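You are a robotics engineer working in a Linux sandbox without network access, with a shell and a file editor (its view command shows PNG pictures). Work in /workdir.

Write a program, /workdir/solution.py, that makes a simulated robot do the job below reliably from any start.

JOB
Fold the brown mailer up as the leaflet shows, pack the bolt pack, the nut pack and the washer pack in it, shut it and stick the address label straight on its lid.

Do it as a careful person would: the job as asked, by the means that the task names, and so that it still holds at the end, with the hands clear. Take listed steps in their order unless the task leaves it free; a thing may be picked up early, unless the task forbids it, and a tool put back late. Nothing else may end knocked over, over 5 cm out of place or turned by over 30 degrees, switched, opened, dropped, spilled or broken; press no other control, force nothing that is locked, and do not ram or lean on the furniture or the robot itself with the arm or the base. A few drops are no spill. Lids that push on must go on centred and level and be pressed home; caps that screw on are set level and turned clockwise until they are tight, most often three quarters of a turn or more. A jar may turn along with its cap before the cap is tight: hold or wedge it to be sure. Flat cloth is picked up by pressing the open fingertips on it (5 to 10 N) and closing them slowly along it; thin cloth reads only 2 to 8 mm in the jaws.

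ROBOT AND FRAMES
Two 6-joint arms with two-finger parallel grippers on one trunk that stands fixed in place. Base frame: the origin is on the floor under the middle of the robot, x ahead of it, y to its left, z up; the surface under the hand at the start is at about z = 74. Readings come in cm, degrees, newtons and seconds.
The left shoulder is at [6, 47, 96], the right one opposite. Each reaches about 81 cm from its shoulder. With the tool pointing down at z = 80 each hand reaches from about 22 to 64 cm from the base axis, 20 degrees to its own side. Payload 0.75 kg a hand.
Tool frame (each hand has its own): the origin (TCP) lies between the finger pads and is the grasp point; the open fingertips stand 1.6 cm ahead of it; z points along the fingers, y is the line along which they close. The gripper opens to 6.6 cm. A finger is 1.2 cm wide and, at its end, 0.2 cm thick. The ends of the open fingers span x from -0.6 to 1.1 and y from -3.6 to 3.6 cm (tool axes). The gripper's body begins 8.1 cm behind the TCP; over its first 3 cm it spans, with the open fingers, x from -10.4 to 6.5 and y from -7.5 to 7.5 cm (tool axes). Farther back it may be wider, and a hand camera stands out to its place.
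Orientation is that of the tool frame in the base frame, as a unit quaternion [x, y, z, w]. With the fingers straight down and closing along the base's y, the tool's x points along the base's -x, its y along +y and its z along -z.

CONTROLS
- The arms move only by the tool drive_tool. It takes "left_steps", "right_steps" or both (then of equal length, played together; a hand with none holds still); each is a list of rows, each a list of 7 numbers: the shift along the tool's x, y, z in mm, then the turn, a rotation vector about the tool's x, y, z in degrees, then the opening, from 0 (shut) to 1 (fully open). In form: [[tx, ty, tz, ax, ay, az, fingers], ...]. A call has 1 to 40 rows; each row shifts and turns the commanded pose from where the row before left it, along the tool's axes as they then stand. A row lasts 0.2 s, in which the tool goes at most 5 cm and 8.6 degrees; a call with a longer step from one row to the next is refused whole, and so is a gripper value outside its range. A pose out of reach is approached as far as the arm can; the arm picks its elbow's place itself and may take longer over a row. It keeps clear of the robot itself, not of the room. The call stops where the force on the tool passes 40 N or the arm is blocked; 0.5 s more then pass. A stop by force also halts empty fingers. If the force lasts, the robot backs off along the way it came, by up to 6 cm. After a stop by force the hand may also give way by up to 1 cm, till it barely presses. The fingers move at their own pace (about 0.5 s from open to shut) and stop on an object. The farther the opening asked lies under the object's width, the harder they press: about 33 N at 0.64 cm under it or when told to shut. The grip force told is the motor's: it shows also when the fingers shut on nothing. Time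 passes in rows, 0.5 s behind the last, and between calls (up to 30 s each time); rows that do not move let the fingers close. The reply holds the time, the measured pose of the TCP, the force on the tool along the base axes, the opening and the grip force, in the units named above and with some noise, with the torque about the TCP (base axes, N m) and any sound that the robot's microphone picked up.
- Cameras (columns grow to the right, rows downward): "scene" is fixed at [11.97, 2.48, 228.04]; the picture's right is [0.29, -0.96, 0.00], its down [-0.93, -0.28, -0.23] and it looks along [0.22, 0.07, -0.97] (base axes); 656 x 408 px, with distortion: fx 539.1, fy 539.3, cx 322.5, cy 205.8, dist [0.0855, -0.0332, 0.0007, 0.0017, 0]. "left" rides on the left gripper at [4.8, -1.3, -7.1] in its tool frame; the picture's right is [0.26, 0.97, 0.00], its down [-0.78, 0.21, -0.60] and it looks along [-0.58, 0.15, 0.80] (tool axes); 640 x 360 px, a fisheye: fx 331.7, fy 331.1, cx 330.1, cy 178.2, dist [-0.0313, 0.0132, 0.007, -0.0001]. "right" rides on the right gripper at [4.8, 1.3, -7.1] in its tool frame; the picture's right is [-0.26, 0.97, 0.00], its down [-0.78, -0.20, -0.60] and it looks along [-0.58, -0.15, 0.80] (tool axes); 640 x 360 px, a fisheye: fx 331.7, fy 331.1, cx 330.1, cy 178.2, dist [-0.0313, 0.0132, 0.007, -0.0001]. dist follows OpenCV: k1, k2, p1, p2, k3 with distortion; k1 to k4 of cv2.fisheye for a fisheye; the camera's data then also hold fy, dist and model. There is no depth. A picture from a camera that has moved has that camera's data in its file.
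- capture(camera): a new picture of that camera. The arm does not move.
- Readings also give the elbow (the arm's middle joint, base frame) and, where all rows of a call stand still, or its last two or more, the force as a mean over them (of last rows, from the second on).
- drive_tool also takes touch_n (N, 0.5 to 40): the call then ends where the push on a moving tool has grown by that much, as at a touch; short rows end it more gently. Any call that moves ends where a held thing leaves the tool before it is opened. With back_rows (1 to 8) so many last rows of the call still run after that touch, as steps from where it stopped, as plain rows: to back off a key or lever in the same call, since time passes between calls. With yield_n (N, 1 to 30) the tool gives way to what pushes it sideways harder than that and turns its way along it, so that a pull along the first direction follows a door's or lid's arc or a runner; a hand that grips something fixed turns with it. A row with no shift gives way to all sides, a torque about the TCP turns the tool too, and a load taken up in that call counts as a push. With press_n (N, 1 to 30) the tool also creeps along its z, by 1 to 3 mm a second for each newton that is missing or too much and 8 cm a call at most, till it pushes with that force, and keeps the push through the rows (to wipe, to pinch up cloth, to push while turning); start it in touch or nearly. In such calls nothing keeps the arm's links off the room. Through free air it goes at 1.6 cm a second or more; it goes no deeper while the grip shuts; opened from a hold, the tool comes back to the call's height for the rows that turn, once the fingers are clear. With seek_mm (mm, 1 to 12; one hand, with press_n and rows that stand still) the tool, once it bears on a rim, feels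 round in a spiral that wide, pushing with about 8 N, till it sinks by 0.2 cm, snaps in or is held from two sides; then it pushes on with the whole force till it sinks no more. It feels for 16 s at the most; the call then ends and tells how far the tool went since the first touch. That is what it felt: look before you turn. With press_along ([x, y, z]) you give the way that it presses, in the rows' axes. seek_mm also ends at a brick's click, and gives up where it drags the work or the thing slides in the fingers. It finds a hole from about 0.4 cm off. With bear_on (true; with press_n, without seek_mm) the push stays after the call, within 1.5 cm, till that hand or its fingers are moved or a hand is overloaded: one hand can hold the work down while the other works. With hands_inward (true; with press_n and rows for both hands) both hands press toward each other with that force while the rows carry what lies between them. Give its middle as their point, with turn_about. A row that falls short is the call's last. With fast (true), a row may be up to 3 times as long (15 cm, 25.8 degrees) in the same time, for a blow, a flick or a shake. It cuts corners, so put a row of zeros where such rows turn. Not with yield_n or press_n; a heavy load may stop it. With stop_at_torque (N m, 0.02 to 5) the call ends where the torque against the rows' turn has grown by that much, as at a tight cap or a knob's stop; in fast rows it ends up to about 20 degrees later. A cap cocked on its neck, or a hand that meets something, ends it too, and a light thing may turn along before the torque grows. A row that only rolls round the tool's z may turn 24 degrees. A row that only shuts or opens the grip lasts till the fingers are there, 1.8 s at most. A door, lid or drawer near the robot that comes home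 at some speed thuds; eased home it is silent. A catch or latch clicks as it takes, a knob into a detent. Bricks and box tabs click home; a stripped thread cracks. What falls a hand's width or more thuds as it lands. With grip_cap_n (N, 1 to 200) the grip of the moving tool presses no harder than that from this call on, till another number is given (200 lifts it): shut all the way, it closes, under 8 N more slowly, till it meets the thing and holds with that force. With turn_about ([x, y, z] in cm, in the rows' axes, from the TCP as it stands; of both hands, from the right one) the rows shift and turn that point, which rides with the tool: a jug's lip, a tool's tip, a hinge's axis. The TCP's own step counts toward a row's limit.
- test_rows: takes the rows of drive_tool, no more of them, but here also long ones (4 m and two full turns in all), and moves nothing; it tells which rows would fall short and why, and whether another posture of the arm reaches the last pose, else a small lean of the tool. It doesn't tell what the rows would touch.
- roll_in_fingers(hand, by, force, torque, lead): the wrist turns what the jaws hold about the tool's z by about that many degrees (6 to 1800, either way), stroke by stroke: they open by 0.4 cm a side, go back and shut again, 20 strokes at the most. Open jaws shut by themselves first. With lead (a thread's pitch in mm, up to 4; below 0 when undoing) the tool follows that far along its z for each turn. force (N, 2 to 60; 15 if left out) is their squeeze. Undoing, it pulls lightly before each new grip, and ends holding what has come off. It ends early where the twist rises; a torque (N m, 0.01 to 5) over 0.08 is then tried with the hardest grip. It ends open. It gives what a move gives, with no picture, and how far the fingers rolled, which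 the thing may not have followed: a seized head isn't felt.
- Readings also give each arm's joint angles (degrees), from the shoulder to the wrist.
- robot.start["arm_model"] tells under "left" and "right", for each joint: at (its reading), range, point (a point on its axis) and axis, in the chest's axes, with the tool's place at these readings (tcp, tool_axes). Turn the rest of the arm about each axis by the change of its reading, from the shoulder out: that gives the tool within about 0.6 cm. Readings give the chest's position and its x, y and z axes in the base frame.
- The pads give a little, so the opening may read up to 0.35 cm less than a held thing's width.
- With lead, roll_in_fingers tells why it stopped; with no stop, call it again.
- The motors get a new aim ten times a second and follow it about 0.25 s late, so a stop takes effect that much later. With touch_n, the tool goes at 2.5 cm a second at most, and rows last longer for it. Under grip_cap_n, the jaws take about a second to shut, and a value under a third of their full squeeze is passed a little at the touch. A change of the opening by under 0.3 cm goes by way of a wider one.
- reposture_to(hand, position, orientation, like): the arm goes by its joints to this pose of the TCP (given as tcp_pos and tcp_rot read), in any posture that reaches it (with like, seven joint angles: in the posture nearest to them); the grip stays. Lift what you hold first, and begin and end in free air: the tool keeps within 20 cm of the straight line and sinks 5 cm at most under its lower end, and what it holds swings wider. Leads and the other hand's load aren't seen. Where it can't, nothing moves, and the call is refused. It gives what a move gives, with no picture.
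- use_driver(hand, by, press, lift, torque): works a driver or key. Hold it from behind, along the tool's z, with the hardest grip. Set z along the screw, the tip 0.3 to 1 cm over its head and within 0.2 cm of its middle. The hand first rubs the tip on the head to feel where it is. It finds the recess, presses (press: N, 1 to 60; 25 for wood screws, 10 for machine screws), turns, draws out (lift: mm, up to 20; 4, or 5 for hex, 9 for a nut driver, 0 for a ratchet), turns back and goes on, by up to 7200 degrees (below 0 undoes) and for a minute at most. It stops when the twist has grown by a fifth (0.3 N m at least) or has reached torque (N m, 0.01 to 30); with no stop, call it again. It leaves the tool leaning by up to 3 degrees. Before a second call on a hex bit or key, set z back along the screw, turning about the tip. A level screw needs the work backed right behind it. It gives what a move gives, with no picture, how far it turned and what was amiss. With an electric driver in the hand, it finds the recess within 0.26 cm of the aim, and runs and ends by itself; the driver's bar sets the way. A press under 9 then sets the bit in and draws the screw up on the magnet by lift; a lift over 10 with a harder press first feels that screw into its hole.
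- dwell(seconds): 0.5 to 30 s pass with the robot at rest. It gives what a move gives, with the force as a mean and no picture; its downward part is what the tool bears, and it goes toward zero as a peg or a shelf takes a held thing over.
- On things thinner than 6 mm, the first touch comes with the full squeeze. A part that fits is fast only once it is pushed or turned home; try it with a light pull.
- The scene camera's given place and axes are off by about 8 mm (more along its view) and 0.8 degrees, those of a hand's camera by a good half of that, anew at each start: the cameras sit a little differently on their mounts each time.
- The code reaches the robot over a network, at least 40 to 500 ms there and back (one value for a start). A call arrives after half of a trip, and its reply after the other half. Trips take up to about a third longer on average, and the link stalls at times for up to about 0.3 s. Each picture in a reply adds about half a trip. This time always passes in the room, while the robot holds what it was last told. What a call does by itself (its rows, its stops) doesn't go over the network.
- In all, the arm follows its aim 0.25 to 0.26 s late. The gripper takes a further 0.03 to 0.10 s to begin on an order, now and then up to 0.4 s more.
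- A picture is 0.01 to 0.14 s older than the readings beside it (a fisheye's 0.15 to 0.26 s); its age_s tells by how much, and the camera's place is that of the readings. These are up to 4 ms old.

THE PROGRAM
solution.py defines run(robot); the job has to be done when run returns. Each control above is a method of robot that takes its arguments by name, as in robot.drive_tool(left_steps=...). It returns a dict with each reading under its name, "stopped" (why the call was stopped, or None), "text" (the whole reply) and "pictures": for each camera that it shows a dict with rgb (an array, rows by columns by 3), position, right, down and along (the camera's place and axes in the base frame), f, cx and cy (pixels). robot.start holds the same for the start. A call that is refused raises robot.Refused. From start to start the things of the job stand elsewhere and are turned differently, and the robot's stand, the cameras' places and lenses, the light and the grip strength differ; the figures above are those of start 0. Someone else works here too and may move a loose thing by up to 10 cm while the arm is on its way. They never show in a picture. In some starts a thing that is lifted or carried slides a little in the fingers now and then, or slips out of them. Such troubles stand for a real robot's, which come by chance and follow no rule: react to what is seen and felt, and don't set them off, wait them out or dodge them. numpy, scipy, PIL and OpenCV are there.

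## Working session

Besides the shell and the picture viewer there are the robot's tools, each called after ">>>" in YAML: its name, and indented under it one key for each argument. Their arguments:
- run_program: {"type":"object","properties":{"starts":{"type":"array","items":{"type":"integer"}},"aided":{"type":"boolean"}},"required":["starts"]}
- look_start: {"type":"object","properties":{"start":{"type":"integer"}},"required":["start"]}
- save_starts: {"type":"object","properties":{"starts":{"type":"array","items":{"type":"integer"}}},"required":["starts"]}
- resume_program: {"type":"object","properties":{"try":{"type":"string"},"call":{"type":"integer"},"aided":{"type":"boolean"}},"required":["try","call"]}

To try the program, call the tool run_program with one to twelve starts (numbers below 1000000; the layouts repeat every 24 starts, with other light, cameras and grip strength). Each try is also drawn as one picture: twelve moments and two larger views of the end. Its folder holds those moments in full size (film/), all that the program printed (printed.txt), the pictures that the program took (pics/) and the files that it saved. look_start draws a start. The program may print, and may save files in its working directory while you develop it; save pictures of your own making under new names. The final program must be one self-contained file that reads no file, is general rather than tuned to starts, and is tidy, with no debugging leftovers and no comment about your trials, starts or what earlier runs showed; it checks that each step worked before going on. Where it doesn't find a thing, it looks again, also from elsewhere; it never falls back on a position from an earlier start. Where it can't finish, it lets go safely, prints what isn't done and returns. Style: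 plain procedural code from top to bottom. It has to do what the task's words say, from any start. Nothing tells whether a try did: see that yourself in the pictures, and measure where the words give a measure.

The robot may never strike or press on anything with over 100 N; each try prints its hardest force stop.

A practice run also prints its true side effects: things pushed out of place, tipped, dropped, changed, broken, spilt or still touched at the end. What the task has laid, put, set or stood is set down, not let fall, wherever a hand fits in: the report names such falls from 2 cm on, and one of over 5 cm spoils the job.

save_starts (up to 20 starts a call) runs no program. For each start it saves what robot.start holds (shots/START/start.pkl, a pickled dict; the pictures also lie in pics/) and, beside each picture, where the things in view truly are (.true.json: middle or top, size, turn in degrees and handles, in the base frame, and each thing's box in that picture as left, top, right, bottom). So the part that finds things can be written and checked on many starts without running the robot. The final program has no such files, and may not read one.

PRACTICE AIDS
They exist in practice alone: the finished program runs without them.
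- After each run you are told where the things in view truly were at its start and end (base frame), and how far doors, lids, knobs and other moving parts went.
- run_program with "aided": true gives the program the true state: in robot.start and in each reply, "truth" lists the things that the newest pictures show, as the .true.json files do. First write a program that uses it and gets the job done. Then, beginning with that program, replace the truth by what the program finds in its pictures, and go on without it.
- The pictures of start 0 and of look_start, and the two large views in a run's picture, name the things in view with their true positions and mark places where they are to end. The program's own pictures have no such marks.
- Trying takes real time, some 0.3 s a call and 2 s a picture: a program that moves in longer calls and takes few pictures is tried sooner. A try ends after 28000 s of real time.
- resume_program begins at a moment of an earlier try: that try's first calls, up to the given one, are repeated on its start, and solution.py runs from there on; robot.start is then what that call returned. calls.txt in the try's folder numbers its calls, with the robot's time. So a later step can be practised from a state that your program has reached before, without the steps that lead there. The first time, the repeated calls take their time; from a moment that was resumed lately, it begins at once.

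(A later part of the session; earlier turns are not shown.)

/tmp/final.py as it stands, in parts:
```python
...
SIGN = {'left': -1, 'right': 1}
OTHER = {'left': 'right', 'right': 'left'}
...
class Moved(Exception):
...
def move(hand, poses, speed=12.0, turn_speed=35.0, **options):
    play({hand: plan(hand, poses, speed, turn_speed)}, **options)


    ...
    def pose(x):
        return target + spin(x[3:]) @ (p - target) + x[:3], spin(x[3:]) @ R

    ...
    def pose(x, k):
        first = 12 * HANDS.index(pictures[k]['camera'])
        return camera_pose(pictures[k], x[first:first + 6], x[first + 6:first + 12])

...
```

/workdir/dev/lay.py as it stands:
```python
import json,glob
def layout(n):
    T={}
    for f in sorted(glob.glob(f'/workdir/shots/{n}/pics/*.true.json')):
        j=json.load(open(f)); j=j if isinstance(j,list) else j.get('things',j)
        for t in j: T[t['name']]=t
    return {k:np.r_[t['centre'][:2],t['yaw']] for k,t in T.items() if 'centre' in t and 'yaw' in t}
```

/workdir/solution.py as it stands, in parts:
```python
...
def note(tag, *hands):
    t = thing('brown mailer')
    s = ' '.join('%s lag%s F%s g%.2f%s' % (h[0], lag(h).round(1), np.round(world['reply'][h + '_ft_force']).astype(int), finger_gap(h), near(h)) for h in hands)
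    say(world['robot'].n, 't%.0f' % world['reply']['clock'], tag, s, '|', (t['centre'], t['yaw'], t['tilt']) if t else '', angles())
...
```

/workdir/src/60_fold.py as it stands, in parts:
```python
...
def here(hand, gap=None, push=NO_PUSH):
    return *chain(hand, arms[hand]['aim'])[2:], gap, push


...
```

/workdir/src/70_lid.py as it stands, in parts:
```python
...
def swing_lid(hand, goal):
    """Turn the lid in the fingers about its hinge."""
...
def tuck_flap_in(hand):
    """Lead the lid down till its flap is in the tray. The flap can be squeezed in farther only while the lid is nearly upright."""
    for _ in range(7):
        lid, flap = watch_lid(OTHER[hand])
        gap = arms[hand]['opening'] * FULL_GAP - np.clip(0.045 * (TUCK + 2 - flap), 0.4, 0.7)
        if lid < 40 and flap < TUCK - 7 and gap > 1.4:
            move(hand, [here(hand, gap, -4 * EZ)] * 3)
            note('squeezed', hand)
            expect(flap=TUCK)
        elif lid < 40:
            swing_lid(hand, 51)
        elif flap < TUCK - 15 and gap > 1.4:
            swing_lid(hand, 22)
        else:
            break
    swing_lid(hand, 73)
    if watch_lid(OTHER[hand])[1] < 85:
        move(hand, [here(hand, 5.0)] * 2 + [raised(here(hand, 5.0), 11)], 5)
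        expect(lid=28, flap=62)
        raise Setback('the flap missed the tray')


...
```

```bash
cd /workdir; cat src/00_head.py src/10_arm.py
```

```text
"""Fold the brown mailer, pack the three packs, shut it and label it.

Lengths are in cm and angles in degrees. The mailer's frame has its origin on the table under the middle
of the mailer's floor, X to the mailer's right, Y toward its lid and Z up.
"""
import re
from contextlib import suppress
from itertools import product

import cv2
import numpy as np
from scipy.ndimage import distance_transform_edt, map_coordinates
from scipy.spatial.transform import Rotation

HANDS = ('left', 'right')
SIGN = {'left': -1, 'right': 1}
OTHER = {'left': 'right', 'right': 'left'}
JOINTS = [0, 1, 3, 4, 5, 6]
EX, EY, EZ = np.eye(3)
FULL_GAP = 6.6
TIP = 1.7                       # fingertips ahead of the TCP
TIP_X = 0.22                    # middle of a fingertip along the tool's x
FRICTION = np.array([0.14, 0.62, 0.34, 0.06, 0.04, 0.22])     # dead band of each joint
GIVE = np.array([1.0, 0.25, 0.22, 1.5, 0.5, 3.0])             # of each joint per N m of load
SAG = np.array([0.0, 0.17, 0.155, 1.2, 0.4, 0.0])             # of each joint per N m of the arm's weight
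TRUNK = (np.array([-10.0, 0, 60]), np.eye(3), np.array([26.5, 60, 23.5]))      # middle, axes and half size

world = {}                      # the robot, its last reply and what is known of the things
arms = {}                       # for each hand: its model, its calibration and its commanded pose


class GiveUp(Exception):
    """The job cannot be finished."""


class Setback(Exception):
    """A move went wrong, and its step is to be tried again."""


class Moved(Exception):
    """A last look showed the thing elsewhere, and the step is to be planned anew."""


# ---------------------------------------------------------------- geometry

def unit(v):
    v = np.asarray(v, float)
    return v / np.linalg.norm(v)


def spin(vector):
    """Rotation matrix of a rotation vector in degrees."""
    return cv2.Rodrigues(np.radians(np.asarray(vector, float)))[0]


def spin_of(matrix):
    return np.degrees(Rotation.from_matrix(matrix).as_rotvec())


def frame(z, y):
    """Axes with this z and with y as near as may be to the one given."""
    z = unit(z)
    y = unit(y - z * (np.asarray(y, float) @ z))
    return np.column_stack([np.cross(y, z), y, z])


def wrap(angle, period=360.0):
    return (angle + period / 2) % period - period / 2


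def sind(angle):
    return np.sin(np.radians(angle))


def cosd(angle):
    return np.cos(np.radians(angle))


def robust_fit(misses, x, spread, scales, centre=None, weight=1.0):
    """Gauss-Newton on misses(x), discounting those beyond each scale in turn; x is held near centre by spread."""
    x = np.array(x, float)
    spread = np.asarray(spread, float)
    centre = x.copy() if centre is None else centre
    steps = np.minimum(0.05 * spread, 0.03)
    for scale in scales:
        now = misses(x)
        J = np.column_stack([(misses(x + step * unit_step) - now) / step for step, unit_step in zip(steps, np.eye(len(x)))])
        change = np.zeros(len(x))
        for _ in range(3):
            weights = weight / scale ** 2 / (1 + ((now + J @ change) / scale) ** 2)
            normal = J.T @ (J * weights[:, None]) + np.diag(spread ** -2.0)
            change = -np.linalg.solve(normal, J.T @ (weights * now) + (x - centre) / spread ** 2)
        x += change
    return x


# ---------------------------------------------------------------- arms

def chain(hand, q):
    """Joint points, joint axes, TCP and tool axes at the joint angles q."""
    arm = arms[hand]
    turn, shift = np.eye(3), np.zeros(3)
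    points, axes = [], []
    for point, axis, angle in zip(arm['points'], arm['axes'], q - arm['at']):
        points.append(turn @ point + shift)
        axes.append(turn @ axis)
        step = spin(axis * angle)
        shift = turn @ (point - step @ point) + shift
        turn = turn @ step
    return np.array(points), np.array(axes), turn @ arm['tcp'] + shift, turn @ arm['tool']


def solve(hand, p, R, q):
    """The joint angles near q that give this pose, or None."""
    q = np.array(q, float)
    for _ in range(60):
        points, axes, now_p, now_R = chain(hand, q)
        error = np.r_[p - now_p, 20 * np.radians(spin_of(R @ now_R.T))]
        if np.linalg.norm(error) < 0.003:
            limits = arms[hand]['limits']
            read = q - arms[hand]['offsets']
            inside = np.all(read > limits[:, 0] + 2) and np.all(read < limits[:, 1] - 2)
            return q if inside and read[2] > 24 else None
        J = np.vstack([np.cross(axes, now_p - points).T, 20 * axes.T])
        step = np.degrees(np.linalg.solve(J.T @ J + 0.05 * np.eye(6), J.T @ error))
        q += step * min(1.0, 20 / (np.abs(step).max() + 1e-9))
    return None


def sag(hand, q):
    """How far each joint hangs past its command under the arm's own weight."""
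    points, axes, p, R = chain(hand, q)
    masses = ((0.4 * points[1] + 0.6 * points[2], 0.8, 2), (0.5 * (points[2] + points[4]), 0.75, 3),
              (0.6 * points[4] + 0.4 * p - 1.2 * R[:, 0], 0.75, 6))
    torque = np.zeros(6)
    for centre, mass, count in masses:
        torque[:count] += np.sum(np.cross(centre - points[:count], -0.098 * mass * EZ) * axes[:count], axis=1)
    return SAG * torque


def read_joints(hand):
    """The joint readings, refined by the finer reading of the TCP."""
    reply = world['reply']
    q = np.array(reply[hand + '_joint angles'], float)[JOINTS]
    points, axes, p, _ = chain(hand, q)
    J = np.radians(np.cross(axes, p - points).T)
    return q + J.T @ np.linalg.solve(J @ J.T + 0.01 * np.eye(3), np.array(reply[hand + '_tcp_pos']) - p)


def joints(hand):
    return read_joints(hand) + arms[hand]['offsets']


def tool_pose(hand):
    """Where the tool truly is."""
    return chain(hand, joints(hand))[2:]


def finger_gap(hand):
    return world['reply'][hand + '_finger_gap']


def set_up_arms(robot):
    world.clear()
    world.update(robot=robot, reply=robot.start, table=74.0, place=None, packs={}, locked=set(), clicked=False,
                 obstacles={'trunk': TRUNK})
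    chest = np.array(robot.start['chest position'], float)
    chest_axes = np.array(robot.start['chest axes'], float)
    for hand in HANDS:
        model = robot.start['arm_model'][hand]
        axes = np.array(model['axis'], float)[JOINTS] @ chest_axes
        arms[hand] = dict(points=np.array(model['point'], float)[JOINTS] @ chest_axes + chest,
                          axes=axes / np.linalg.norm(axes, axis=1, keepdims=True),
                          at=np.array(model['at'], float)[JOINTS], limits=np.array(model['range'], float)[JOINTS],
                          tcp=np.array(model['tcp'], float) @ chest_axes + chest,
                          tool=Rotation.from_matrix((np.array(model['tool_axes']) @ chest_axes).T).as_matrix(),
                          offsets=np.zeros(6), mount=np.zeros(6), bias=np.zeros(6), lead=np.zeros(6), opening=1.0,
                          push=np.zeros(3), held=None, way_back=None)
        arms[hand]['aim'] = read_joints(hand)
    for hand in HANDS:
        reposture(hand, joints(hand))


def reposture(hand, q, splits=3):
    """Swing the arm straight through its joints' angles to q; a swing that is refused is made in halves."""
    arm, before = arms[hand], dict(arms[hand])
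    lead = np.clip(12 * (q - joints(hand)) * FRICTION, -FRICTION, FRICTION)
    arm.update(command=chain(hand, q - arm['offsets'] + lead - sag(hand, q))[2:], aim=q, bias=np.zeros(6), lead=lead, push=np.zeros(3))
    try:
        anchor([hand])
    except world['robot'].Refused as refusal:
        arm.update(before)
        say('refused', hand, before['aim'], q)
        if not splits:
            raise Setback(str(refusal))
        for stop in ((before['aim'] + q) / 2, q):
            reposture(hand, stop, splits - 1)


def anchor(hands):
    """Send the arms to the commanded poses that are on record, so that the record is exact."""
    hands = list(hands)
    for _ in range(8):
        hand = hands.pop(0)
        p, R = arms[hand]['command']
        like = np.insert(arms[hand]['aim'] - arms[hand]['offsets'], 2, 0.0)
        world['reply'] = world['robot'].reposture_to(hand=hand, position=p.tolist(), orientation=Rotation.from_matrix(R).as_quat().tolist(),
                                                     like=like.tolist())
        if 'left the tool' in (world['reply']['stopped'] or ''):
            hands = [hand, OTHER[hand]]
        elif world['reply']['stopped'] or not hands:
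            break
    take_stock()


def take_stock():
    """After a move that was cut short, guess the commanded poses from the readings."""
    reply = world['reply']
    short = [hand for hand in HANDS if reply['stopped'] or hand + ' hand out of reach' in reply['text']]
    for hand in short:
        q = read_joints(hand)
        arms[hand].update(command=chain(hand, q - sag(hand, q))[2:], aim=joints(hand), lead=np.zeros(6), bias=np.zeros(6),
                          push=np.zeros(3))
    if reply['stopped']:
        raise Setback(reply['stopped'])


def give(hand, q, push):
    """How far past q each joint must be sent for the fingertips to push with this force."""
    points, axes, p, R = chain(hand, q)
    return GIVE * (np.cross(axes, p + TIP * R[:, 2] - points) @ push) / 100


def rows_for(hand, route):
    """Rows that take the hand through these (true joint angles, opening, push), allowing for sag and friction,
    and the arm's record after each of them."""
    arm = arms[hand]
    rows, states = [], []
    for q, opening, push in route:
        change = q - arm['aim']
        arm['lead'] = np.clip(arm['lead'] + 12 * change * FRICTION, -FRICTION, FRICTION)
        goal_p, goal_R = chain(hand, q - arm['offsets'] + arm['lead'] + arm['bias'] + give(hand, q, push) - sag(hand, q))[2:]
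        p, R = arm['command']
        shift, turn = R.T @ (goal_p - p), spin_of(R.T @ goal_R)
        shift *= min(1.0, 4.9 / (np.linalg.norm(shift) + 1e-9))
        turn *= min(1.0, 8.4 / (np.linalg.norm(turn) + 1e-9))
        rows.append([*(10 * shift).tolist(), *turn.tolist(), float(np.clip(opening, 0, 1))])
        arm.update(command=(p + R @ shift, R @ spin(turn)), aim=q, opening=opening, push=push)
        states.append(dict(arm))
    return rows, states


def play(routes, **options):
    """Play a route for one hand or for both.

    Card that loses touch with a finger ends a call too; the route then goes on, and the caller checks the grip."""
    length = max(len(route) for route in routes.values())
    routes = {hand: route + route[-1:] * (length - len(route)) for hand, route in routes.items()}
    done = 0
    while done < length:
        played = {hand: rows_for(hand, route[done:done + 40]) for hand, route in routes.items()}
        world['reply'] = world['robot'].drive_tool(**{hand + '_steps': rows for hand, (rows, _) in played.items()}, **options)
        world['clicked'] |= 'heard: click' in world['reply']['text']
        lost = re.search(r'in row (\d+).*left the tool', world['reply']['text'])
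        count = int(lost[1]) if lost else 40
        if lost:
            for hand, (_, states) in played.items():
                arms[hand].update(states[min(count, len(states)) - 1])
            anchor(HANDS)
        else:
            take_stock()
        done += count


def plan(hand, poses, speed=12.0, turn_speed=35.0, start=None):
    """A route along straight lines through the poses (TCP, axes, gap or None, push), at cm/s and degrees/s."""
    q, opening, push = start or standing(hand)
    route = []
    for goal_p, goal_R, gap, goal_push in poses:
        p, R = chain(hand, q)[2:]
        turn = spin_of(R.T @ goal_R)
        first_opening, goal_opening = opening, opening if gap is None else gap / FULL_GAP
        first_push = push
        count = int(np.ceil(max(np.linalg.norm(goal_p - p) / speed, np.linalg.norm(turn) / turn_speed,
                                np.linalg.norm(goal_push - push) / 20, 0.1) / 0.2 - 0.01))
        for k in np.arange(1, count + 1) / count:
            last, q = q, solve(hand, p + k * (goal_p - p), R @ spin(k * turn), q)
            if q is None or np.abs(q - last).max() > 45:
                raise Setback('the %s hand cannot reach %s' % (hand, np.round(goal_p, 1)))
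            opening, push = first_opening + k * (goal_opening - first_opening), first_push + k * (goal_push - first_push)
            route.append((q, opening, push))
    return route


def standing(hand):
    return arms[hand]['aim'], arms[hand]['opening'], arms[hand]['push']


def move(hand, poses, speed=12.0, turn_speed=35.0, **options):
    play({hand: plan(hand, poses, speed, turn_speed)}, **options)


def together(steps, speed):
    """Move both hands in step; each step holds a pose for either hand."""
    routes = {hand: [standing(hand)] for hand in HANDS}
    for step in steps:
        ways = {hand: np.linalg.norm(step[hand][0] - chain(hand, routes[hand][-1][0])[2]) + 1e-3 for hand in HANDS}
        seconds = max(0.4, *(way / speed for way in ways.values()))
        parts = {hand: plan(hand, [step[hand]], ways[hand] / seconds, start=routes[hand][-1]) for hand in HANDS}
        for hand, part in parts.items():
            routes[hand] += part + part[-1:] * (max(map(len, parts.values())) - len(part))
    play({hand: route[1:] for hand, route in routes.items()})


def wait(seconds):
    world['reply'] = world['robot'].dwell(seconds=seconds)


def lag(hand):
    """How far the TCP lies from where it was sent."""
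    return tool_pose(hand)[0] - chain(hand, arms[hand]['aim'])[2]


def settle(hand, tolerance=0.12, tries=3):
    """In free air, trim the command until the hand stands where it was sent."""
    arm = arms[hand]
    for _ in range(tries):
        if np.linalg.norm(lag(hand)) < tolerance:
            return
        error = arm['aim'] - joints(hand)
        lead = np.clip(arm['lead'] + 12 * error * FRICTION, -FRICTION, FRICTION)
        arm['bias'] = np.clip(arm['bias'] + np.where(lead * arm['lead'] > 0, 0.8, 0.4) * error, -2, 2)
        arm['lead'] = lead
        play({hand: [standing(hand)] * 2})
```

```bash
cd /workdir; cat src/50_travel.py src/52_inspect.py; grep -n grip_cap src/*.py
```

```text
# ---------------------------------------------------------------- travel through free air

NO_PUSH = np.zeros(3)


def postures(hand, p, R):
    """All sets of joint angles, elbow up, that give this pose."""
    wrist = p - 20 * R[:, 2]
    out = wrist - arms[hand]['points'][0]
    q = np.array([SIGN[hand] * np.degrees(np.arctan2(out[1], out[0])), 20.0, 90.0, 0, 0, 0])
    for _ in range(8):
        points, axes, _, straight = chain(hand, q)
        J = np.cross(axes[:3], points[4] - points[:3]).T
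        q[:3] += np.clip(np.degrees(np.linalg.solve(J.T @ J + np.eye(3), J.T @ (wrist - points[4]))), -25, 25)
    basis = frame(np.cross(axes[3], axes[4]), axes[4])
    turn = basis.T @ R @ straight.T @ basis
    roll, bend = np.degrees(np.arctan2(turn[1, 0], -turn[2, 0])), np.degrees(np.arccos(np.clip(turn[0, 0], -1, 1)))
    twist = np.degrees(np.arctan2(turn[0, 1], turn[0, 2])) * np.sign(axes[5] @ axes[3])
    found = [solve(hand, p, R, np.r_[q[:3], wrap(roll + flip), sign * bend, wrap(twist + flip)]) for flip, sign in ((0, 1), (180, -1))]
    return [q for q in found if q is not None]


def home(hand):
    return np.array([25.0, -5, 95, 0, 85, 0]) + arms[hand]['offsets']


def swing_room(hand, first, last, gap):
    """The least room along a swing of the joints, less at its ends than is asked in its middle."""
    travel = np.abs(last - first) @ [1.0, 1.0, 0.9, 0.5, 0.5, 0.25]
    shares = np.linspace(0, 1, int(travel / 2.5) + 3)[1:-1]
    least = 99
    for k in shares[np.argsort(np.abs(shares - 0.5))]:
        least = min(least, room(hand, first + k * (last - first), gap)[0] + max(0.0, 1.7 - 0.15 * travel * min(k, 1 - k)))
        if least < 0:
            break
    return least


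def way_to(hand, goal, gap):
    """Postures through which the arm swings to the goal with room to spare."""
    start = arms[hand]['aim']
    up, back = np.array([0, -16, 4, 0, 0, 0]), np.array([-18, -22, 14, 0, 0, 0])
    ways = [[], [(start + goal) / 2 + up], [start + up, goal + up], [start + back, goal + back], [start + up, goal + back],
            [start + back, goal + up], [start + 2 * up, goal + 2 * up], [start + up, home(hand), goal + up],
            [start + back, home(hand), goal + back]]
    dice = np.random.default_rng(0)
    ways += [[end + dice.normal(size=6) * [12, 8, 10, 12, 12, 12] + up for end in (start, goal)] for _ in range(25)]
    for way in ways:
        if all(swing_room(hand, a, b, gap) > 2.0 for a, b in zip([start] + way, way + [goal])):
            return way + [goal]
    return None


def swing_to(hand, goal, gap=None):
    """Swing the arm to these joint angles, round whatever is in the way. Returns whether there was a way."""
    let_wall_go(hand)
    gap = arms[hand]['opening'] * FULL_GAP if gap is None else gap
    way = way_to(hand, goal, max(gap, arms[hand]['opening'] * FULL_GAP))
    if way is None:
        return False
    if abs(gap - arms[hand]['opening'] * FULL_GAP) > 0.01:
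        play({hand: [(arms[hand]['aim'], gap / FULL_GAP, NO_PUSH)]})
    for q in way:
        reposture(hand, q)
    return True


def fit_postures(hand, poses):
    """The postures at the first pose from which the hand can follow the other poses, the best first."""
    rated = []
    for q in postures(hand, *poses[0][:2]):
        try:
            first = (q, (poses[0][2] or 0.0) / FULL_GAP, NO_PUSH)
            route = [first] + plan(hand, poses[1:], 15, 40, start=first)
        except Setback:
            continue
        if all(clear_of_obstacles(hand, step, opening * FULL_GAP) for step, opening, _ in route):
            bend = min(abs(step[4]) for step, _, _ in route)
            rated.append((np.abs(q - arms[hand]['aim']).max() + 0.5 * abs(q[3]) + 10 * max(0, 20 - bend), q))
    return [q for _, q in sorted(rated, key=lambda pair: pair[0])]


def approach(hand, poses):
    """Travel to the first of these poses, in a posture from which the others can be reached."""
    for q in fit_postures(hand, poses):
        if swing_to(hand, q, poses[0][2]):
            return
    raise Setback('the %s hand finds no way to %s' % (hand, np.round(poses[0][0], 1)))


def go_home(hand):
    if not swing_to(hand, home(hand)):
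        raise Setback('the %s arm finds no way back' % hand)


def share_in_sight(hand, local):
    """The share of these points, given in the tool's frame, that the hand's camera shows past the open fingers."""
    eye, axes = camera_on_tool(hand)
    rays = (local - eye) @ axes
    rays /= np.linalg.norm(rays, axis=1, keepdims=True)
    finger = FINGER_BALLS + [0, FULL_GAP / 2, 0, 0]
    balls = np.vstack([finger, finger * [1, -1, 1, 1]])
    past = np.linalg.norm(np.cross(rays[:, None], (balls[:, :3] - eye) @ axes), axis=2) > balls[:, 3] + 0.25
    return np.mean(past.all(axis=1) & (np.abs(rays[:, 1]) < 0.46) & (rays[:, 2] > 0.62))


def camera_on_tool(hand):
    s = SIGN[hand]
    return np.array([4.8, 1.3 * s, -7.1]), frame([-0.58, -0.15 * s, 0.8], [-0.78, -0.2 * s, -0.6])


def look_from(hand, eye, points, others=()):
    """A picture of the points taken from this spot, or from one nearer to the arm's shoulder.

    The arm keeps well away from the other one, also from the postures named that the other one is about to take."""
    shoulder, target, (lens, mount) = arms[hand]['points'][0], points.mean(axis=0), camera_on_tool(hand)

    def roomy(q):
        pairs = [{hand: q, OTHER[hand]: other} for other in (arms[OTHER[hand]]['aim'], *others)]
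        return room(hand, q, FULL_GAP)[0] > 2.0 and clear_of_obstacles(hand, q, FULL_GAP) and all(arms_apart(**pair) > 5 for pair in pairs)

    for nearer in (0, 6, 12):
        spot, choices = eye + nearer * unit((shoulder - eye) * [1, 1, 0]) + 0.4 * nearer * EZ, []
        for roll, dip in product(range(0, 360, 40), (0, 9)):
            R = frame(target - spot, EX + 0.1 * EY) @ spin(roll * EZ) @ spin(-dip * EX) @ mount.T
            hidden = 1 - share_in_sight(hand, (points - spot) @ R + lens)
            choices += [(np.abs(q - arms[hand]['aim']) @ [1, 1, 1, 0.7, 0.7, 0.5] + 0.3 * abs(q[3]) + 500 * hidden, q)
                        for q in postures(hand, spot - R @ lens, R)]
        for _, q in sorted(choices, key=lambda choice: choice[0]):
            if roomy(q) and swing_to(hand, q, FULL_GAP):
                return look(hand)
    raise Setback('the %s camera cannot get a view of %s' % (hand, np.round(target)))


def look_down(hand, spot, height, radius):
    """A picture of what lies round a spot, taken from this high above it and a little nearer to the robot."""
    ring = np.array([spin(turn * EZ) @ [k * radius, 0, 0] for turn in range(0, 360, 30) for k in (0.4, 1)])
    return look_from(hand, spot + height * (EZ - 0.15 * EX), spot + ring)


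def in_base(point):
    """A point of the mailer's frame in the base frame."""
    axes, origin = mailer_pose()
    return origin + axes @ np.asarray(point, float)


def at(R, point, where, gap=None, push=NO_PUSH, place=None):
    """The pose in which a point of the tool lies at `where`; the axes, place and push are in the mailer's frame."""
    turn, origin = mailer_pose(place)
    return origin + turn @ (np.asarray(where, float) - R @ point), turn @ R, gap, turn @ np.asarray(push, float)


def where_is(hand, point):
    """Where a point of the tool is, in the mailer's frame."""
    (p, R), (turn, origin) = tool_pose(hand), mailer_pose()
    return (p + R @ point - origin) @ turn


def fingertip(y=0.0):
    return np.array([TIP_X, y, TIP])


def backed(pose, by, gap=None):
    """The pose drawn back along the fingers."""
    return pose[0] - by * pose[1][:, 2], pose[1], pose[2] if gap is None else gap, NO_PUSH


def raised(pose, by, gap=None):
    return pose[0] + by * EZ, pose[1], pose[2] if gap is None else gap, NO_PUSH


def pointing(hand, azimuth, elevation, roll):
    """Tool axes in the mailer's frame. The hand comes in from its own side, `azimuth` round toward the front and
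    `elevation` above the table. At roll 0 its camera is on top; at roll 90 it is on the side of the lid."""
    z = -np.array([SIGN[hand] * cosd(azimuth) * cosd(elevation), -sind(azimuth) * cosd(elevation), sind(elevation)])
    level = np.array([-sind(azimuth) * SIGN[hand], -cosd(azimuth), 0]) * SIGN[hand]
    return frame(z, -level) @ spin(SIGN[hand] * roll * EZ)


def lowest_tip(R, gap):
    """The corner of the fingertips that touches the table first."""
    corners = np.array([(x, s * (gap / 2 + 0.1), TIP) for x in (-0.28, 0.72) for s in (-1, 1)])
    heights = corners @ R[2]
    return corners[heights < heights.min() + 0.08].mean(axis=0)


# ---------------------------------------------------------------- keeping track of the mailer

def expect(**angles):
    world['angles'].update(angles)


def strayed(place, other):
    """How far the mailer's walls lie from where they would at the other place."""
    return np.hypot(*(place - other)[:2]) + 0.15 * abs(wrap(place[2] - other[2]))


def mailer_points(worked=()):
    """Points on the mailer's rims in the base frame, more of them on the panels that were worked on."""
    points = placed(panel_poses(state_of(world['place'], world['angles'])), RIM_PANELS, RIM_POINTS)
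    return np.vstack([points[::6], points[np.isin(RIM_PANELS, [list(PANELS).index(name) for name in worked])][::2]])


def note_state(state):
    """Take a state on record. A side that is rolled in is locked square."""
    angles = dict(zip(CREASES, state[FIRST_CREASE:]))
    for side in world['locked']:
        angles.update({side + part: 90.0 for part in (' outer', ' top', ' inner', ' front ear', ' back ear')})
    angles['lid'] = min(angles['lid'], 92.0)
    world.update(place=np.r_[state[:2], wrap(state[2] + 90) - 90], angles=angles, seen=dict(angles))


def within(goals, angles):
    return all(low <= angles[name] <= high for name, (low, high) in goals.items())


def inspect(hand, goals=()):
    """Look at the mailer and note its place and its creases' angles; what comes as a surprise is looked at from elsewhere too.

    The goals name the creases that were worked on, and the angles between which they should now lie."""
    s, angles, goals, place = SIGN[hand], world['angles'], dict(goals), world['place']
    eyes = [(10, -1, 31), (17, 6, 29), (8, 0, 43)] if angles['back'] < 20 else [(16, -8, 25), (9, -6, 31), (20, -3, 34)]
    edgewise = [(23, -2, 12)] if 'lid' in goals else [(22, -8, 16)] if 'front' in goals and angles['front'] < 45 else []
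    guesses = [{name: world['seen'][name] for name in goals}] if goals else []
    guesses += [{hand + ' outer': 50, hand + ' top': 55, hand + ' inner': inner} for inner in (0, 55) if hand + ' top' in goals]
    pictures, best = [], (0.55, None)
    for count, (X, Y, Z) in enumerate(edgewise + eyes):
        pictures.append(look_from(hand, in_base((s * X, Y, Z)), mailer_points(goals)))
        tag('inspect', goals)
        if count < len(edgewise):
            continue
        state, quality = track(pictures[::-1][:2 + len(edgewise)], goals, guesses)
        compare('inspect', state, quality, goals)
        if quality > best[0] - 0.1 * (best[1] is not None):
            best, world['place'] = (quality, state), state[:3]
        plain = strayed(state[:3], place) < 2.0 and within(goals, dict(zip(CREASES, state[FIRST_CREASE:])))
        if quality > 0.72 and (plain or count > len(edgewise)):
            break
    if best[1] is None:
        raise Setback('the mailer was not found')
    note_state(best[1])


def line_up(hand, poses):
    """Travel to the first pose; unless a hand holds the mailer, make sure that it was not moved meanwhile."""
    approach(hand, poses)
    if any(map(holds, HANDS)):
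        return
    place = world['place']
    state, quality = track([look(hand)], search=False)
    tag('line')
    compare('line', state, quality)
    if quality < 0.55 or strayed(state[:3], place) > 0.8:
        inspect(hand)
        if strayed(world['place'], place) > 0.5:
            raise Moved()
        world['place'] = place
        approach(hand, poses)


def post_watcher(hand, eye, poses=()):
    """Bring a hand's camera to where it can watch the mailer while the other hand goes through these poses, and take a first look."""
    others = [q for pose in poses for q in postures(OTHER[hand], *pose[:2])]
    return watch_mailer(look_from(hand, in_base(eye), mailer_points(), others))


def watch_mailer(picture):
    """Note the mailer's place as the watching hand's picture shows it, and return the picture."""
    state, quality = track([picture])
    tag('watch')
    compare('watch', state, quality)
    if quality < 0.5:
        raise Setback('the mailer is out of sight')
    world['place'] = np.r_[state[:2], wrap(state[2] + 90) - 90]
    return picture
src/60_fold.py:44:    move(hand, [pose(-3, 0.25, reach - 0.9, reach - 0.2, 15)], 2.5, grip_cap_n=11)
src/60_fold.py:51:         grip_cap_n=200)
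src/60_fold.py:308:    move(hand, [(*pose(8.73, 1.0, 90, 1.0)[:2], 0.0, -10 * EZ)] * 3, 3, grip_cap_n=6)
src/60_fold.py:312:    move(hand, [pose(9.2, 1.5, 90, 2.2)] * 2 + [pose(9.3, 9, 90, 2.2)], 6, grip_cap_n=200)
src/70_lid.py:86:    move(hand, poses, 3, grip_cap_n=200)
src/70_lid.py:161:    move(hand, held, 4, grip_cap_n=7)
src/90_job.py:10:                return move(hand, [here(hand, gap), here(hand, gap), away], 6, grip_cap_n=200)
```

```bash
cd /workdir; python3 - <<'E'
import re
p='src/70_lid.py'; s=open(p).read()
s=s.replace("    swing_lid(hand, 73)\n","    swing_lid(hand, 71)\n")
open(p,'w').write(s)
p='src/90_job.py'; s=open(p).read()
s=s.replace('''                return move(hand, [here(hand, gap), here(hand, gap), away], 6, grip_cap_n=200)
''','''                return move(hand, [here(hand, gap), here(hand, gap), away], 6, grip_cap_n=200)
    with suppress(Setback):
        move(hand, [here(hand)], grip_cap_n=200)
''')
open(p,'w').write(s)
E
grep -n "def here" -A6 src/*.py; cat src/60_fold.py
```

```text
src/60_fold.py:6:def here(hand, gap=None, push=NO_PUSH):
src/60_fold.py-7-    return *chain(hand, arms[hand]['aim'])[2:], gap, push
src/60_fold.py-8-
src/60_fold.py-9-
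src/60_fold.py-10-def let_go(hand, by=8.0):
src/60_fold.py-11-    """Take the load off the fingertips and draw them back."""
src/60_fold.py-12-    move(hand, [raised(here(hand), 0.5), backed(raised(here(hand), 0.5), by)], 10)
# ---------------------------------------------------------------- folding the tray

SET_TIME = 4.0                  # a crease must be held this long to take its set


def here(hand, gap=None, push=NO_PUSH):
    return *chain(hand, arms[hand]['aim'])[2:], gap, push


def let_go(hand, by=8.0):
    """Take the load off the fingertips and draw them back."""
    move(hand, [raised(here(hand), 0.5), backed(raised(here(hand), 0.5), by)], 10)


def across_wall(hand, plane, slope):
    """Tool axes for jaws astride a plane through the X axis, `plane` degrees up from the front. Within that plane
    the fingers rise by `slope` toward the hand's own side."""
    return spin((90 - plane) * EX) @ pointing(hand, 0, slope, 180)


def shifted(pose, by, turn=NO_PUSH, about=NO_PUSH):
    """The pose turned about a point and shifted, all in the mailer's frame."""
    axes, origin = mailer_pose()
    turn, about = spin(axes @ turn), origin + axes @ about
    return about + turn @ (pose[0] - about) + axes @ by, turn @ pose[1], *pose[2:]


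def pinch_front_up(hand, lean):
    """With one fingertip on the floor and the other on the front wall's edge, lever the wall off the table."""
    s = SIGN[hand]
    reach = 0.65 + 5 * cosd(world['angles']['front']) + 0.15 * sind(world['angles']['front'])

    def pose(lean, z, gap, span, force=0.0):
        return at(across_wall(hand, 90 + lean, slope), np.array([0.72, -s * span / 2, TIP]), (4.5 * s, -4.5, z), gap, -force * EZ)

    wide = reach + 0.55
    for slope in (72, 68, 64, 60, 56):
        if fit_postures(hand, [pose(lean + 3, CARD, wide, FULL_GAP)]):
            break
    line_up(hand, [pose(-3, 6, wide, wide), pose(-3, CARD, wide, wide), pose(lean, CARD, wide, wide)])
    move(hand, [pose(-3, 1.1, wide, wide)], 6)
    settle(hand)
    move(hand, [pose(-3, 0.25, wide, wide, 15)], 2)
    move(hand, [pose(-3, 0.25, reach - 0.9, reach - 0.2, 15)], 2.5, grip_cap_n=11)
    span = finger_gap(hand)
    note('closed', hand)
    move(hand, [pose(angle, 0.25, span - 1.0, span, 14) for angle in np.linspace(-3, lean, 4)[1:]] + [pose(lean, 0.25, span - 1.0, span, 13)] * 15, 12, 41)
    note('pinched', hand)
    opening = [pose(lean, 0.3, gap, gap + 0.2, 3) for gap in np.linspace(finger_gap(hand), 6.2, 4)]
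    move(hand, [pose(lean, 0.3, span - 1.0, finger_gap(hand), 5)] * 2 + opening + [pose(lean, 1.2, 6.4, 6.4), pose(lean, 7, 6.4, 6.4)], 8, 15,
         grip_cap_n=200)
    expect(front=min(world['angles']['front'] + 14, 30))


GRIPS = {'front': ('front', 42, 2.5, 2.6), 'high': ('front', 42, 3.6, 3.3), 'back': ('back', 35, 6.5, 2.6)}


def choose_grip(hand, grip):
    """Note which wall the hand is to hold, the fingers' slope, their X and their distance from the crease."""
    wall, slope, X, up = GRIPS[grip]
    arms[hand].update(grip=grip, wall=wall, slope=slope, X=X * SIGN[hand], up=up, held=None)


def wall_grip(hand, angle, gap=0.0, force=0.0, place=None):
    """The pose in which a hand holds its wall at this angle."""
    arm = arms[hand]
    front = arm['wall'] == 'front'
    where = on_panel(arm['wall'], (arm['X'], (5.15 + arm['up']) * (-1 if front else 1), CARD / 2), **{arm['wall']: angle})
    R = across_wall(hand, angle if front else 180 - angle, arm['slope'])
    return at(R, fingertip(), where, gap, -force * EZ, arm['held'] if place is None else place)


def holds(hand):
    return arms[hand]['held'] is not None and 0.08 < finger_gap(hand) < 0.7


def check_hold(hand):
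    if not holds(hand):
        raise Setback('the %s hand has no hold on the %s wall' % (hand, arms[hand]['wall']))


def turn_wall(hand, angle, force=6.0):
    """Turn the gripped wall about its crease."""
    first = world['angles'][arms[hand]['wall']]
    move(hand, [wall_grip(hand, a, force=force) for a in np.linspace(first, angle, 2 + int(abs(angle - first) / 10))], 8)
    check_hold(hand)
    world['angles'][arms[hand]['wall']] = angle


def seat_wall(hand):
    """Stand the gripped wall up and press its crease on the table, which tells how far from it the fingers truly are."""
    turn_wall(hand, 85)
    note('seat', hand)
    arms[hand]['up'] += np.clip(lag(hand)[2], -0.5, 2.0)


def overfold(hand):
    """Turn the gripped wall well past upright and let the crease take its set."""
    turn_wall(hand, 132)
    wait(SET_TIME)
    note('set', hand)
    turn_wall(hand, 82)


def grip_low_front(hand):
    """Get the jaws astride the front wall, which has hardly left the table, and shut them."""
    choose_grip(hand, 'front')
    arm, first = arms[hand], world['angles']['front']
    plane = max(52, first)
    depth = min(5 - arm['up'], (5 * sind(first) - 0.65) / sind(plane))
    arm['up'] = 5 - depth

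    def astride(angle, gap, clear):
        R, edge = across_wall(hand, plane, arm['slope']), on_panel('front', (arm['X'], -10.15, 0), front=angle)
        return at(R, fingertip(SIGN[hand] * gap / 2), edge + depth * np.array([0, cosd(plane), -sind(plane)]) - clear * EY, gap)

    touching = 0.3 + depth * np.tan(np.radians(plane - first))
    before = astride(first, touching + 2.6, 1.3)
    closing = [astride(first, touching + 2.6 * k, 0.2 + 1.1 * k) for k in np.linspace(1, 0, 7)]
    closing += [astride(first + k * (plane - first), (1 - k) * touching, 0.0) for k in np.linspace(0, 1, 6)[1:]]
    line_up(hand, [raised(backed(before, 4), 4), before] + [wall_grip(hand, angle) for angle in np.linspace(plane, 132, 8)])
    move(hand, [backed(before, 2)], 8)
    settle(hand)
    move(hand, closing + closing[-1:] * 3, 4)
    note('gripped', hand)
    arm['held'] = world['place']
    check_hold(hand)
    expect(front=plane)


def hold(hand, grip):
    """Have this hand, and not the other, hold a standing wall upright."""
    if not (holds(hand) and arms[hand]['grip'] == grip):
        let_wall_go(hand)
        choose_grip(hand, grip)
        if holds(OTHER[hand]) and arms[OTHER[hand]]['wall'] == arms[hand]['wall']:
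            let_wall_go(OTHER[hand])
        astride = wall_grip(hand, world['angles'][arms[hand]['wall']], 3.5)
        line_up(hand, [raised(backed(astride, 5), 3), astride])
        move(hand, [raised(backed(astride, 2.5), 1.5), astride], 7)
        settle(hand, 0.2)
        move(hand, [here(hand, 0.0)] * 3)
        arms[hand]['held'] = world['place']
        turn_wall(hand, 89, 12)
        note('holding', hand)
    let_wall_go(OTHER[hand])


def let_wall_go(hand, by=9.0):
    if arms[hand]['held'] is not None:
        arms[hand]['held'] = None
        clear = backed(here(hand, 2.5), by)
        move(hand, [here(hand, 2.5)] * 3 + [clear, raised(clear, 2)], 9)


def level_mailer(hand):
    """Slacken the grip for a moment, so that the mailer lies flat on the table again."""
    move(hand, [wall_grip(hand, 90, 1.2)] * 5 + [wall_grip(hand, 90)] * 4 + [wall_grip(hand, 90, force=10)])
    check_hold(hand)


def carry(hand, place):
    """Slide the mailer by the gripped wall to this place."""
    places = arms[hand]['held'] + np.outer(np.linspace(0, 1, 6), wrap(place - world['place']))
    move(hand, [wall_grip(hand, world['angles'][arms[hand]['wall']], place=stop) for stop in places], 6, 20)
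    world['place'], arms[hand]['held'] = place, places[-1]
    check_hold(hand)


def grip_back_wall(hand):
    """The other hand tips the blank up by its front wall, so that this one can get astride the back wall."""
    holder, lift = OTHER[hand], 4.0 * EZ + 0.2 * EY + 2.0 * SIGN[hand] * EX
    carry(holder, first_place())
    choose_grip(hand, 'back')
    middle = on_panel('back', (0, 5.15 + arms[hand]['up'], CARD / 2), back=0)
    grip = shifted(wall_grip(hand, 0, FULL_GAP), NO_PUSH, 28 * EX, middle)
    grip = shifted(grip, lift, 12 * EX, -5.15 * EY)
    later = [wall_grip(hand, 60), wall_grip(hand, 85)] + [wall_grip(hand, angle, place=tray_place('right')) for angle in (85, 110, 132)]
    approach(hand, [shifted(grip, 9 * SIGN[hand] * EX), grip] + later)
    move(holder, [shifted(wall_grip(holder, 35), lift)], 6)
    note('tipped', holder)
    check_hold(holder)
    move(hand, [grip], 7)
    move(hand, [here(hand, 0.0)] * 4)
    note('astride', hand, holder)
    arms[hand]['held'] = world['place']
    if not holds(hand):
        arms[hand]['held'] = None
        move(hand, [grip] * 3 + [shifted(grip, 9 * SIGN[hand] * EX)], 7)
        turn_wall(holder, 85)
        mark_leaflet((world['leaflet'][0] - 0.8 * EX, world['leaflet'][1]))
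        raise Setback('the fingers missed the back wall')
    let_wall_go(holder, 4.5)
    move(hand, [raised(wall_grip(hand, 50), 2), wall_grip(hand, 60)], 6)
    expect(back=60, front=70)
    go_home(holder)


def flatten_front(hand, most=160):
    """Press the front wall nearly flat on the floor, so that it springs back no farther than upright."""
    R, first = pointing(hand, 55, 60, 180), world['angles']['front']

    def pose(angle, clear=0.0, force=0.0):
        return at(R, fingertip(), on_panel('front', (SIGN[hand] * 2.0, -9.2, -0.4 - clear), front=angle), 0.0,
                  force * np.array([0, sind(angle), cosd(angle)]))

    start = shifted(pose(first), -2.2 * EY)
    arc = [pose(angle, force=np.interp(angle, [120, 150], [3, 12])) for angle in np.r_[first:most:15, most]]
    approach(hand, [raised(start, 5), start] + arc)
    move(hand, [start], 8)
    settle(hand, 0.2)
    move(hand, arc, 5)
    wait(SET_TIME)
    note('flat', hand, OTHER[hand])
    move(hand, [pose(angle) for angle in np.arange(most, 79, -16)] + [pose(80, 0.6), raised(pose(80, 1.0), 5)], 7)
    expect(front=88)


def fold_ear(hand, wall, most):
    """Push one ear round, past square, with the shut fingers."""
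    name, s, toward = '%s %s ear' % (hand, wall), SIGN[hand], -1 if wall == 'front' else 1

    def pose(angle, clear=0.0, force=0.0):
        share = np.clip(angle / 145, 0, 1)
        R = pointing(hand, 5 - 12 * share, 56, -60) if wall == 'front' else pointing(hand, 10, 47, roll)
        where = on_panel(name, (s * 12.0, toward * 6.5, -0.35 - clear), **{name: angle})
        normal = folded({**world['angles'], name: angle})[name][0][:, 2]
        return at(R, fingertip(), where, 0.0, force * normal)

    first = world['angles'][name] - 6
    for roll in (-100, -112, -124, -136):
        poses = [raised(shifted(pose(first, 1.2), (s * EX + toward * EY) * 2), 4), pose(first, 1.2)]
        poses += [pose(angle, force=2) for angle in np.r_[first:most:15, most]]
        if fit_postures(hand, poses):
            break
    say('roll', roll)
    approach(hand, poses)
    move(hand, poses[1:2], 8)
    settle(hand, 0.2)
    move(hand, poses[2:], 5)
    wait(SET_TIME)
    note(name, hand)
    move(hand, [pose(angle) for angle in np.arange(most, 69, -15)] + [pose(70, 0.5), backed(pose(70, 0.5), 4), raised(backed(pose(70, 0.5), 7), 3)], 9)
    expect(**{name: 88})


def raise_side(hand):
    """The other hand tilts the mailer by the wall that it holds; this one reaches under a side and pushes it upright."""
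    holder, s, name = OTHER[hand], SIGN[hand], hand + ' outer'
    R = pointing(hand, 45, 34, 180)

    def pose(angle, clear=0.0, force=0.0):
        return at(R, fingertip(), on_panel(name, (s * 13.0, -2.8, -0.4 - clear), **{name: angle}), 0.0,
                  force * np.array([-s * sind(angle), 0, cosd(angle)]))

    under = at(R, fingertip(), (s * 14.0, -3.6, 1.2), 0.0)
    outside = shifted(under, -3.9 * EY)
    arc = [pose(angle, force=2) for angle in (35, 50, 65, 80, 94)]
    approach(hand, [raised(outside, 5), outside, under] + arc)
    move(hand, [outside], 8)
    move(holder, [shifted(wall_grip(holder, 90), NO_PUSH, -9 * s * EY, -8.58 * s * EX)], 6, 10)
    note('lifted', holder)
    move(hand, [under], 6)
    play({hand: plan(hand, arc[:1], 3), holder: plan(holder, [wall_grip(holder, 90, force=12)], 5, 10)})
    note('lowered', holder, hand)
    move(hand, arc[1:], 5)
    wait(SET_TIME)
    note('raised', hand)
    move(hand, [pose(70), pose(50), pose(45, 0.5), backed(pose(45, 0.5), 8)], 8)
    level_mailer(holder)
    expect(**{name: 48})


def roll_side(hand):
    """Roll a side's inner half over the ears, pinch the two halves together and press the tab into its slot."""
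    s, holder = SIGN[hand], OTHER[hand]

    def pose(X, z, elevation, gap, force=0.0):
        """The outer fingertip is at X and z, or as far out from there as the wall's top keeps a finger that leans in."""
        R = spin(np.interp(elevation, [30, 80], [0, 33]) * EX) @ pointing(hand, 0, elevation, -90)
        return at(R, fingertip(-s * gap / 2), (s * (X + (5.2 - z) * max(0.0, -cosd(elevation))), -0.5, z), gap, -force * EZ)

    def rolled(top, inner, force):
        spot = on_panel(hand + ' inner', (s * 16.9, 0, 0), **{hand + ' outer': 90, hand + ' top': top, hand + ' inner': inner})
        across, up = 8.73 - s * spot[0], spot[2] - 2.8
        return pose(8.73, 2.8, np.degrees(np.arctan2(across, up * 1.1)), np.hypot(across, up), force)

    for steeper in (0, 2, 4, 6):
        first = pose(14.4, 2.6, 29 + steeper, 0.0)
        over = [pose(X, z, elevation + steeper, gap) for X, z, elevation, gap in
                ((13.0, 3.6, 31, 0.0), (11.8, 4.4, 32, 1.5), (12.3, 3.5, 31, 6.0), (10.6, 3.1, 31, 6.0), (9.2, 2.9, 33, 5.5))]
        if fit_postures(hand, [first] + over):
            break
    say('steeper', steeper)
    over += [rolled(60, 10, 2), rolled(88, 10, 3), rolled(97, 25, 3), rolled(97, 42, 2)]
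    low = [pose(8.85, 2.3, 92, 3.1), pose(8.85, 1.3, 90, 3.3)]
    closing = [pose(8.73, 1.3, 90 - 2 * (2.8 - gap), gap) for gap in np.arange(2.8, 0.5, -0.3)]
    beside = shifted(first, -8.5 * EY + 0.5 * EZ)
    approach(hand, [raised(beside, 4), beside, first] + over + low)
    move(hand, [beside, first], 7)
    move(hand, over, 4, 20)
    note('rolled', hand)
    world['clicked'] = False
    move(hand, low, 3, 20)
    note('low', hand)
    move(hand, closing + [(*closing[-1][:2], 0.0, NO_PUSH)] * 2, 3)
    note('pinched', hand, holder)
    move(hand, [(*pose(8.73, 1.0, 90, 1.0)[:2], 0.0, -10 * EZ)] * 3, 3, grip_cap_n=6)
    note('pressed', hand, holder)
    if world['clicked']:
        world['locked'].add(hand)
    move(hand, [pose(9.2, 1.5, 90, 2.2)] * 2 + [pose(9.3, 9, 90, 2.2)], 6, grip_cap_n=200)
    expect(**{hand + part: 90 for part in (' outer', ' top', ' inner', ' front ear', ' back ear')}, front=90)
```

```bash
cd /workdir; time python3 dev/dry.py 9 20 0 3 2>&1 | tail -30
```

```text
START 9 leaflet 62 feeder -22 [ 35.3  -9.4 -79. ] views [5, 5]
   first place [ 35.25  -1.67 -65.  ]
   stroke 5 5 [32.25  6.71 76.  ] [ 38.65 -25.57  76.  ]
   NOT DONE lift the front wall
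   pitch 25
   time 651 cpu 17
START 20 leaflet 73 feeder -23 [ 40.9  -0.7 -88. ] views [5, 5]
   first place [ 41.5   0.3 -90. ]
   stroke 3 3 [40.48 15.74 76.  ] [ 41.65 -17.15  76.  ]
   NOT DONE lift the front wall
   no pack way
   NOT DONE pack the washer pack
   pitch 25
   time 667 cpu 20
START 0 leaflet 72 feeder -30 [ 46.  -15.7 -14. ] views [5, 5]
   first place [ 41.5   0.3 -90. ]
   stroke 10 10 [ 29.97 -11.87  76.14] [ 62.29 -19.63  76.14]
   NOT DONE lift the front wall
   pitch 25
   time 652 cpu 20
START 3 leaflet 58 feeder -29 [ 29.3   0.1 -87. ] views [5, 5]
   first place [ 33.   -2.1 -60. ]
   stroke 5 5 [28.6 16.9 76. ] [ 30.31 -16.3   76.  ]
   NOT DONE lift the front wall
   turn the right back ear in r swing_to LEAFLET 0.3
   turn the right back ear in r fold_ear LEAFLET 0.3
   turn the right back ear in r fold_ear LEAFLET 0.9
   pitch 66
   time 646 cpu 17
real	1m15.218s
user	1m14.848s
sys	0m0.315s
```

```bash
cd /workdir; python3 - <<'E'
p='src/60_fold.py'; s=open(p).read()
s=s.replace("    s, holder = SIGN[hand], OTHER[hand]\n\n    def pose(X, z","    s = SIGN[hand]\n\n    def pose(X, z")
s=s.replace("note('pinched', hand, holder)\n    move(hand, [(*pose(8.73","note('pinched', hand, OTHER[hand])\n    move(hand, [(*pose(8.73").replace("note('pressed', hand, holder)","note('pressed', hand, OTHER[hand])")
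open(p,'w').write(s)
E
python3 dev/final.py; rm -rf src_081; cp -r src src_081; cp solution.py src_081/final.py; grep -n "traceback\|say(\|note(" solution.py
```

```text
undefined set()
unused {'pixel'}
unused in find_fingertips {'pixel'}
twice set() lines 2495 longest 155 over 140: 18
```

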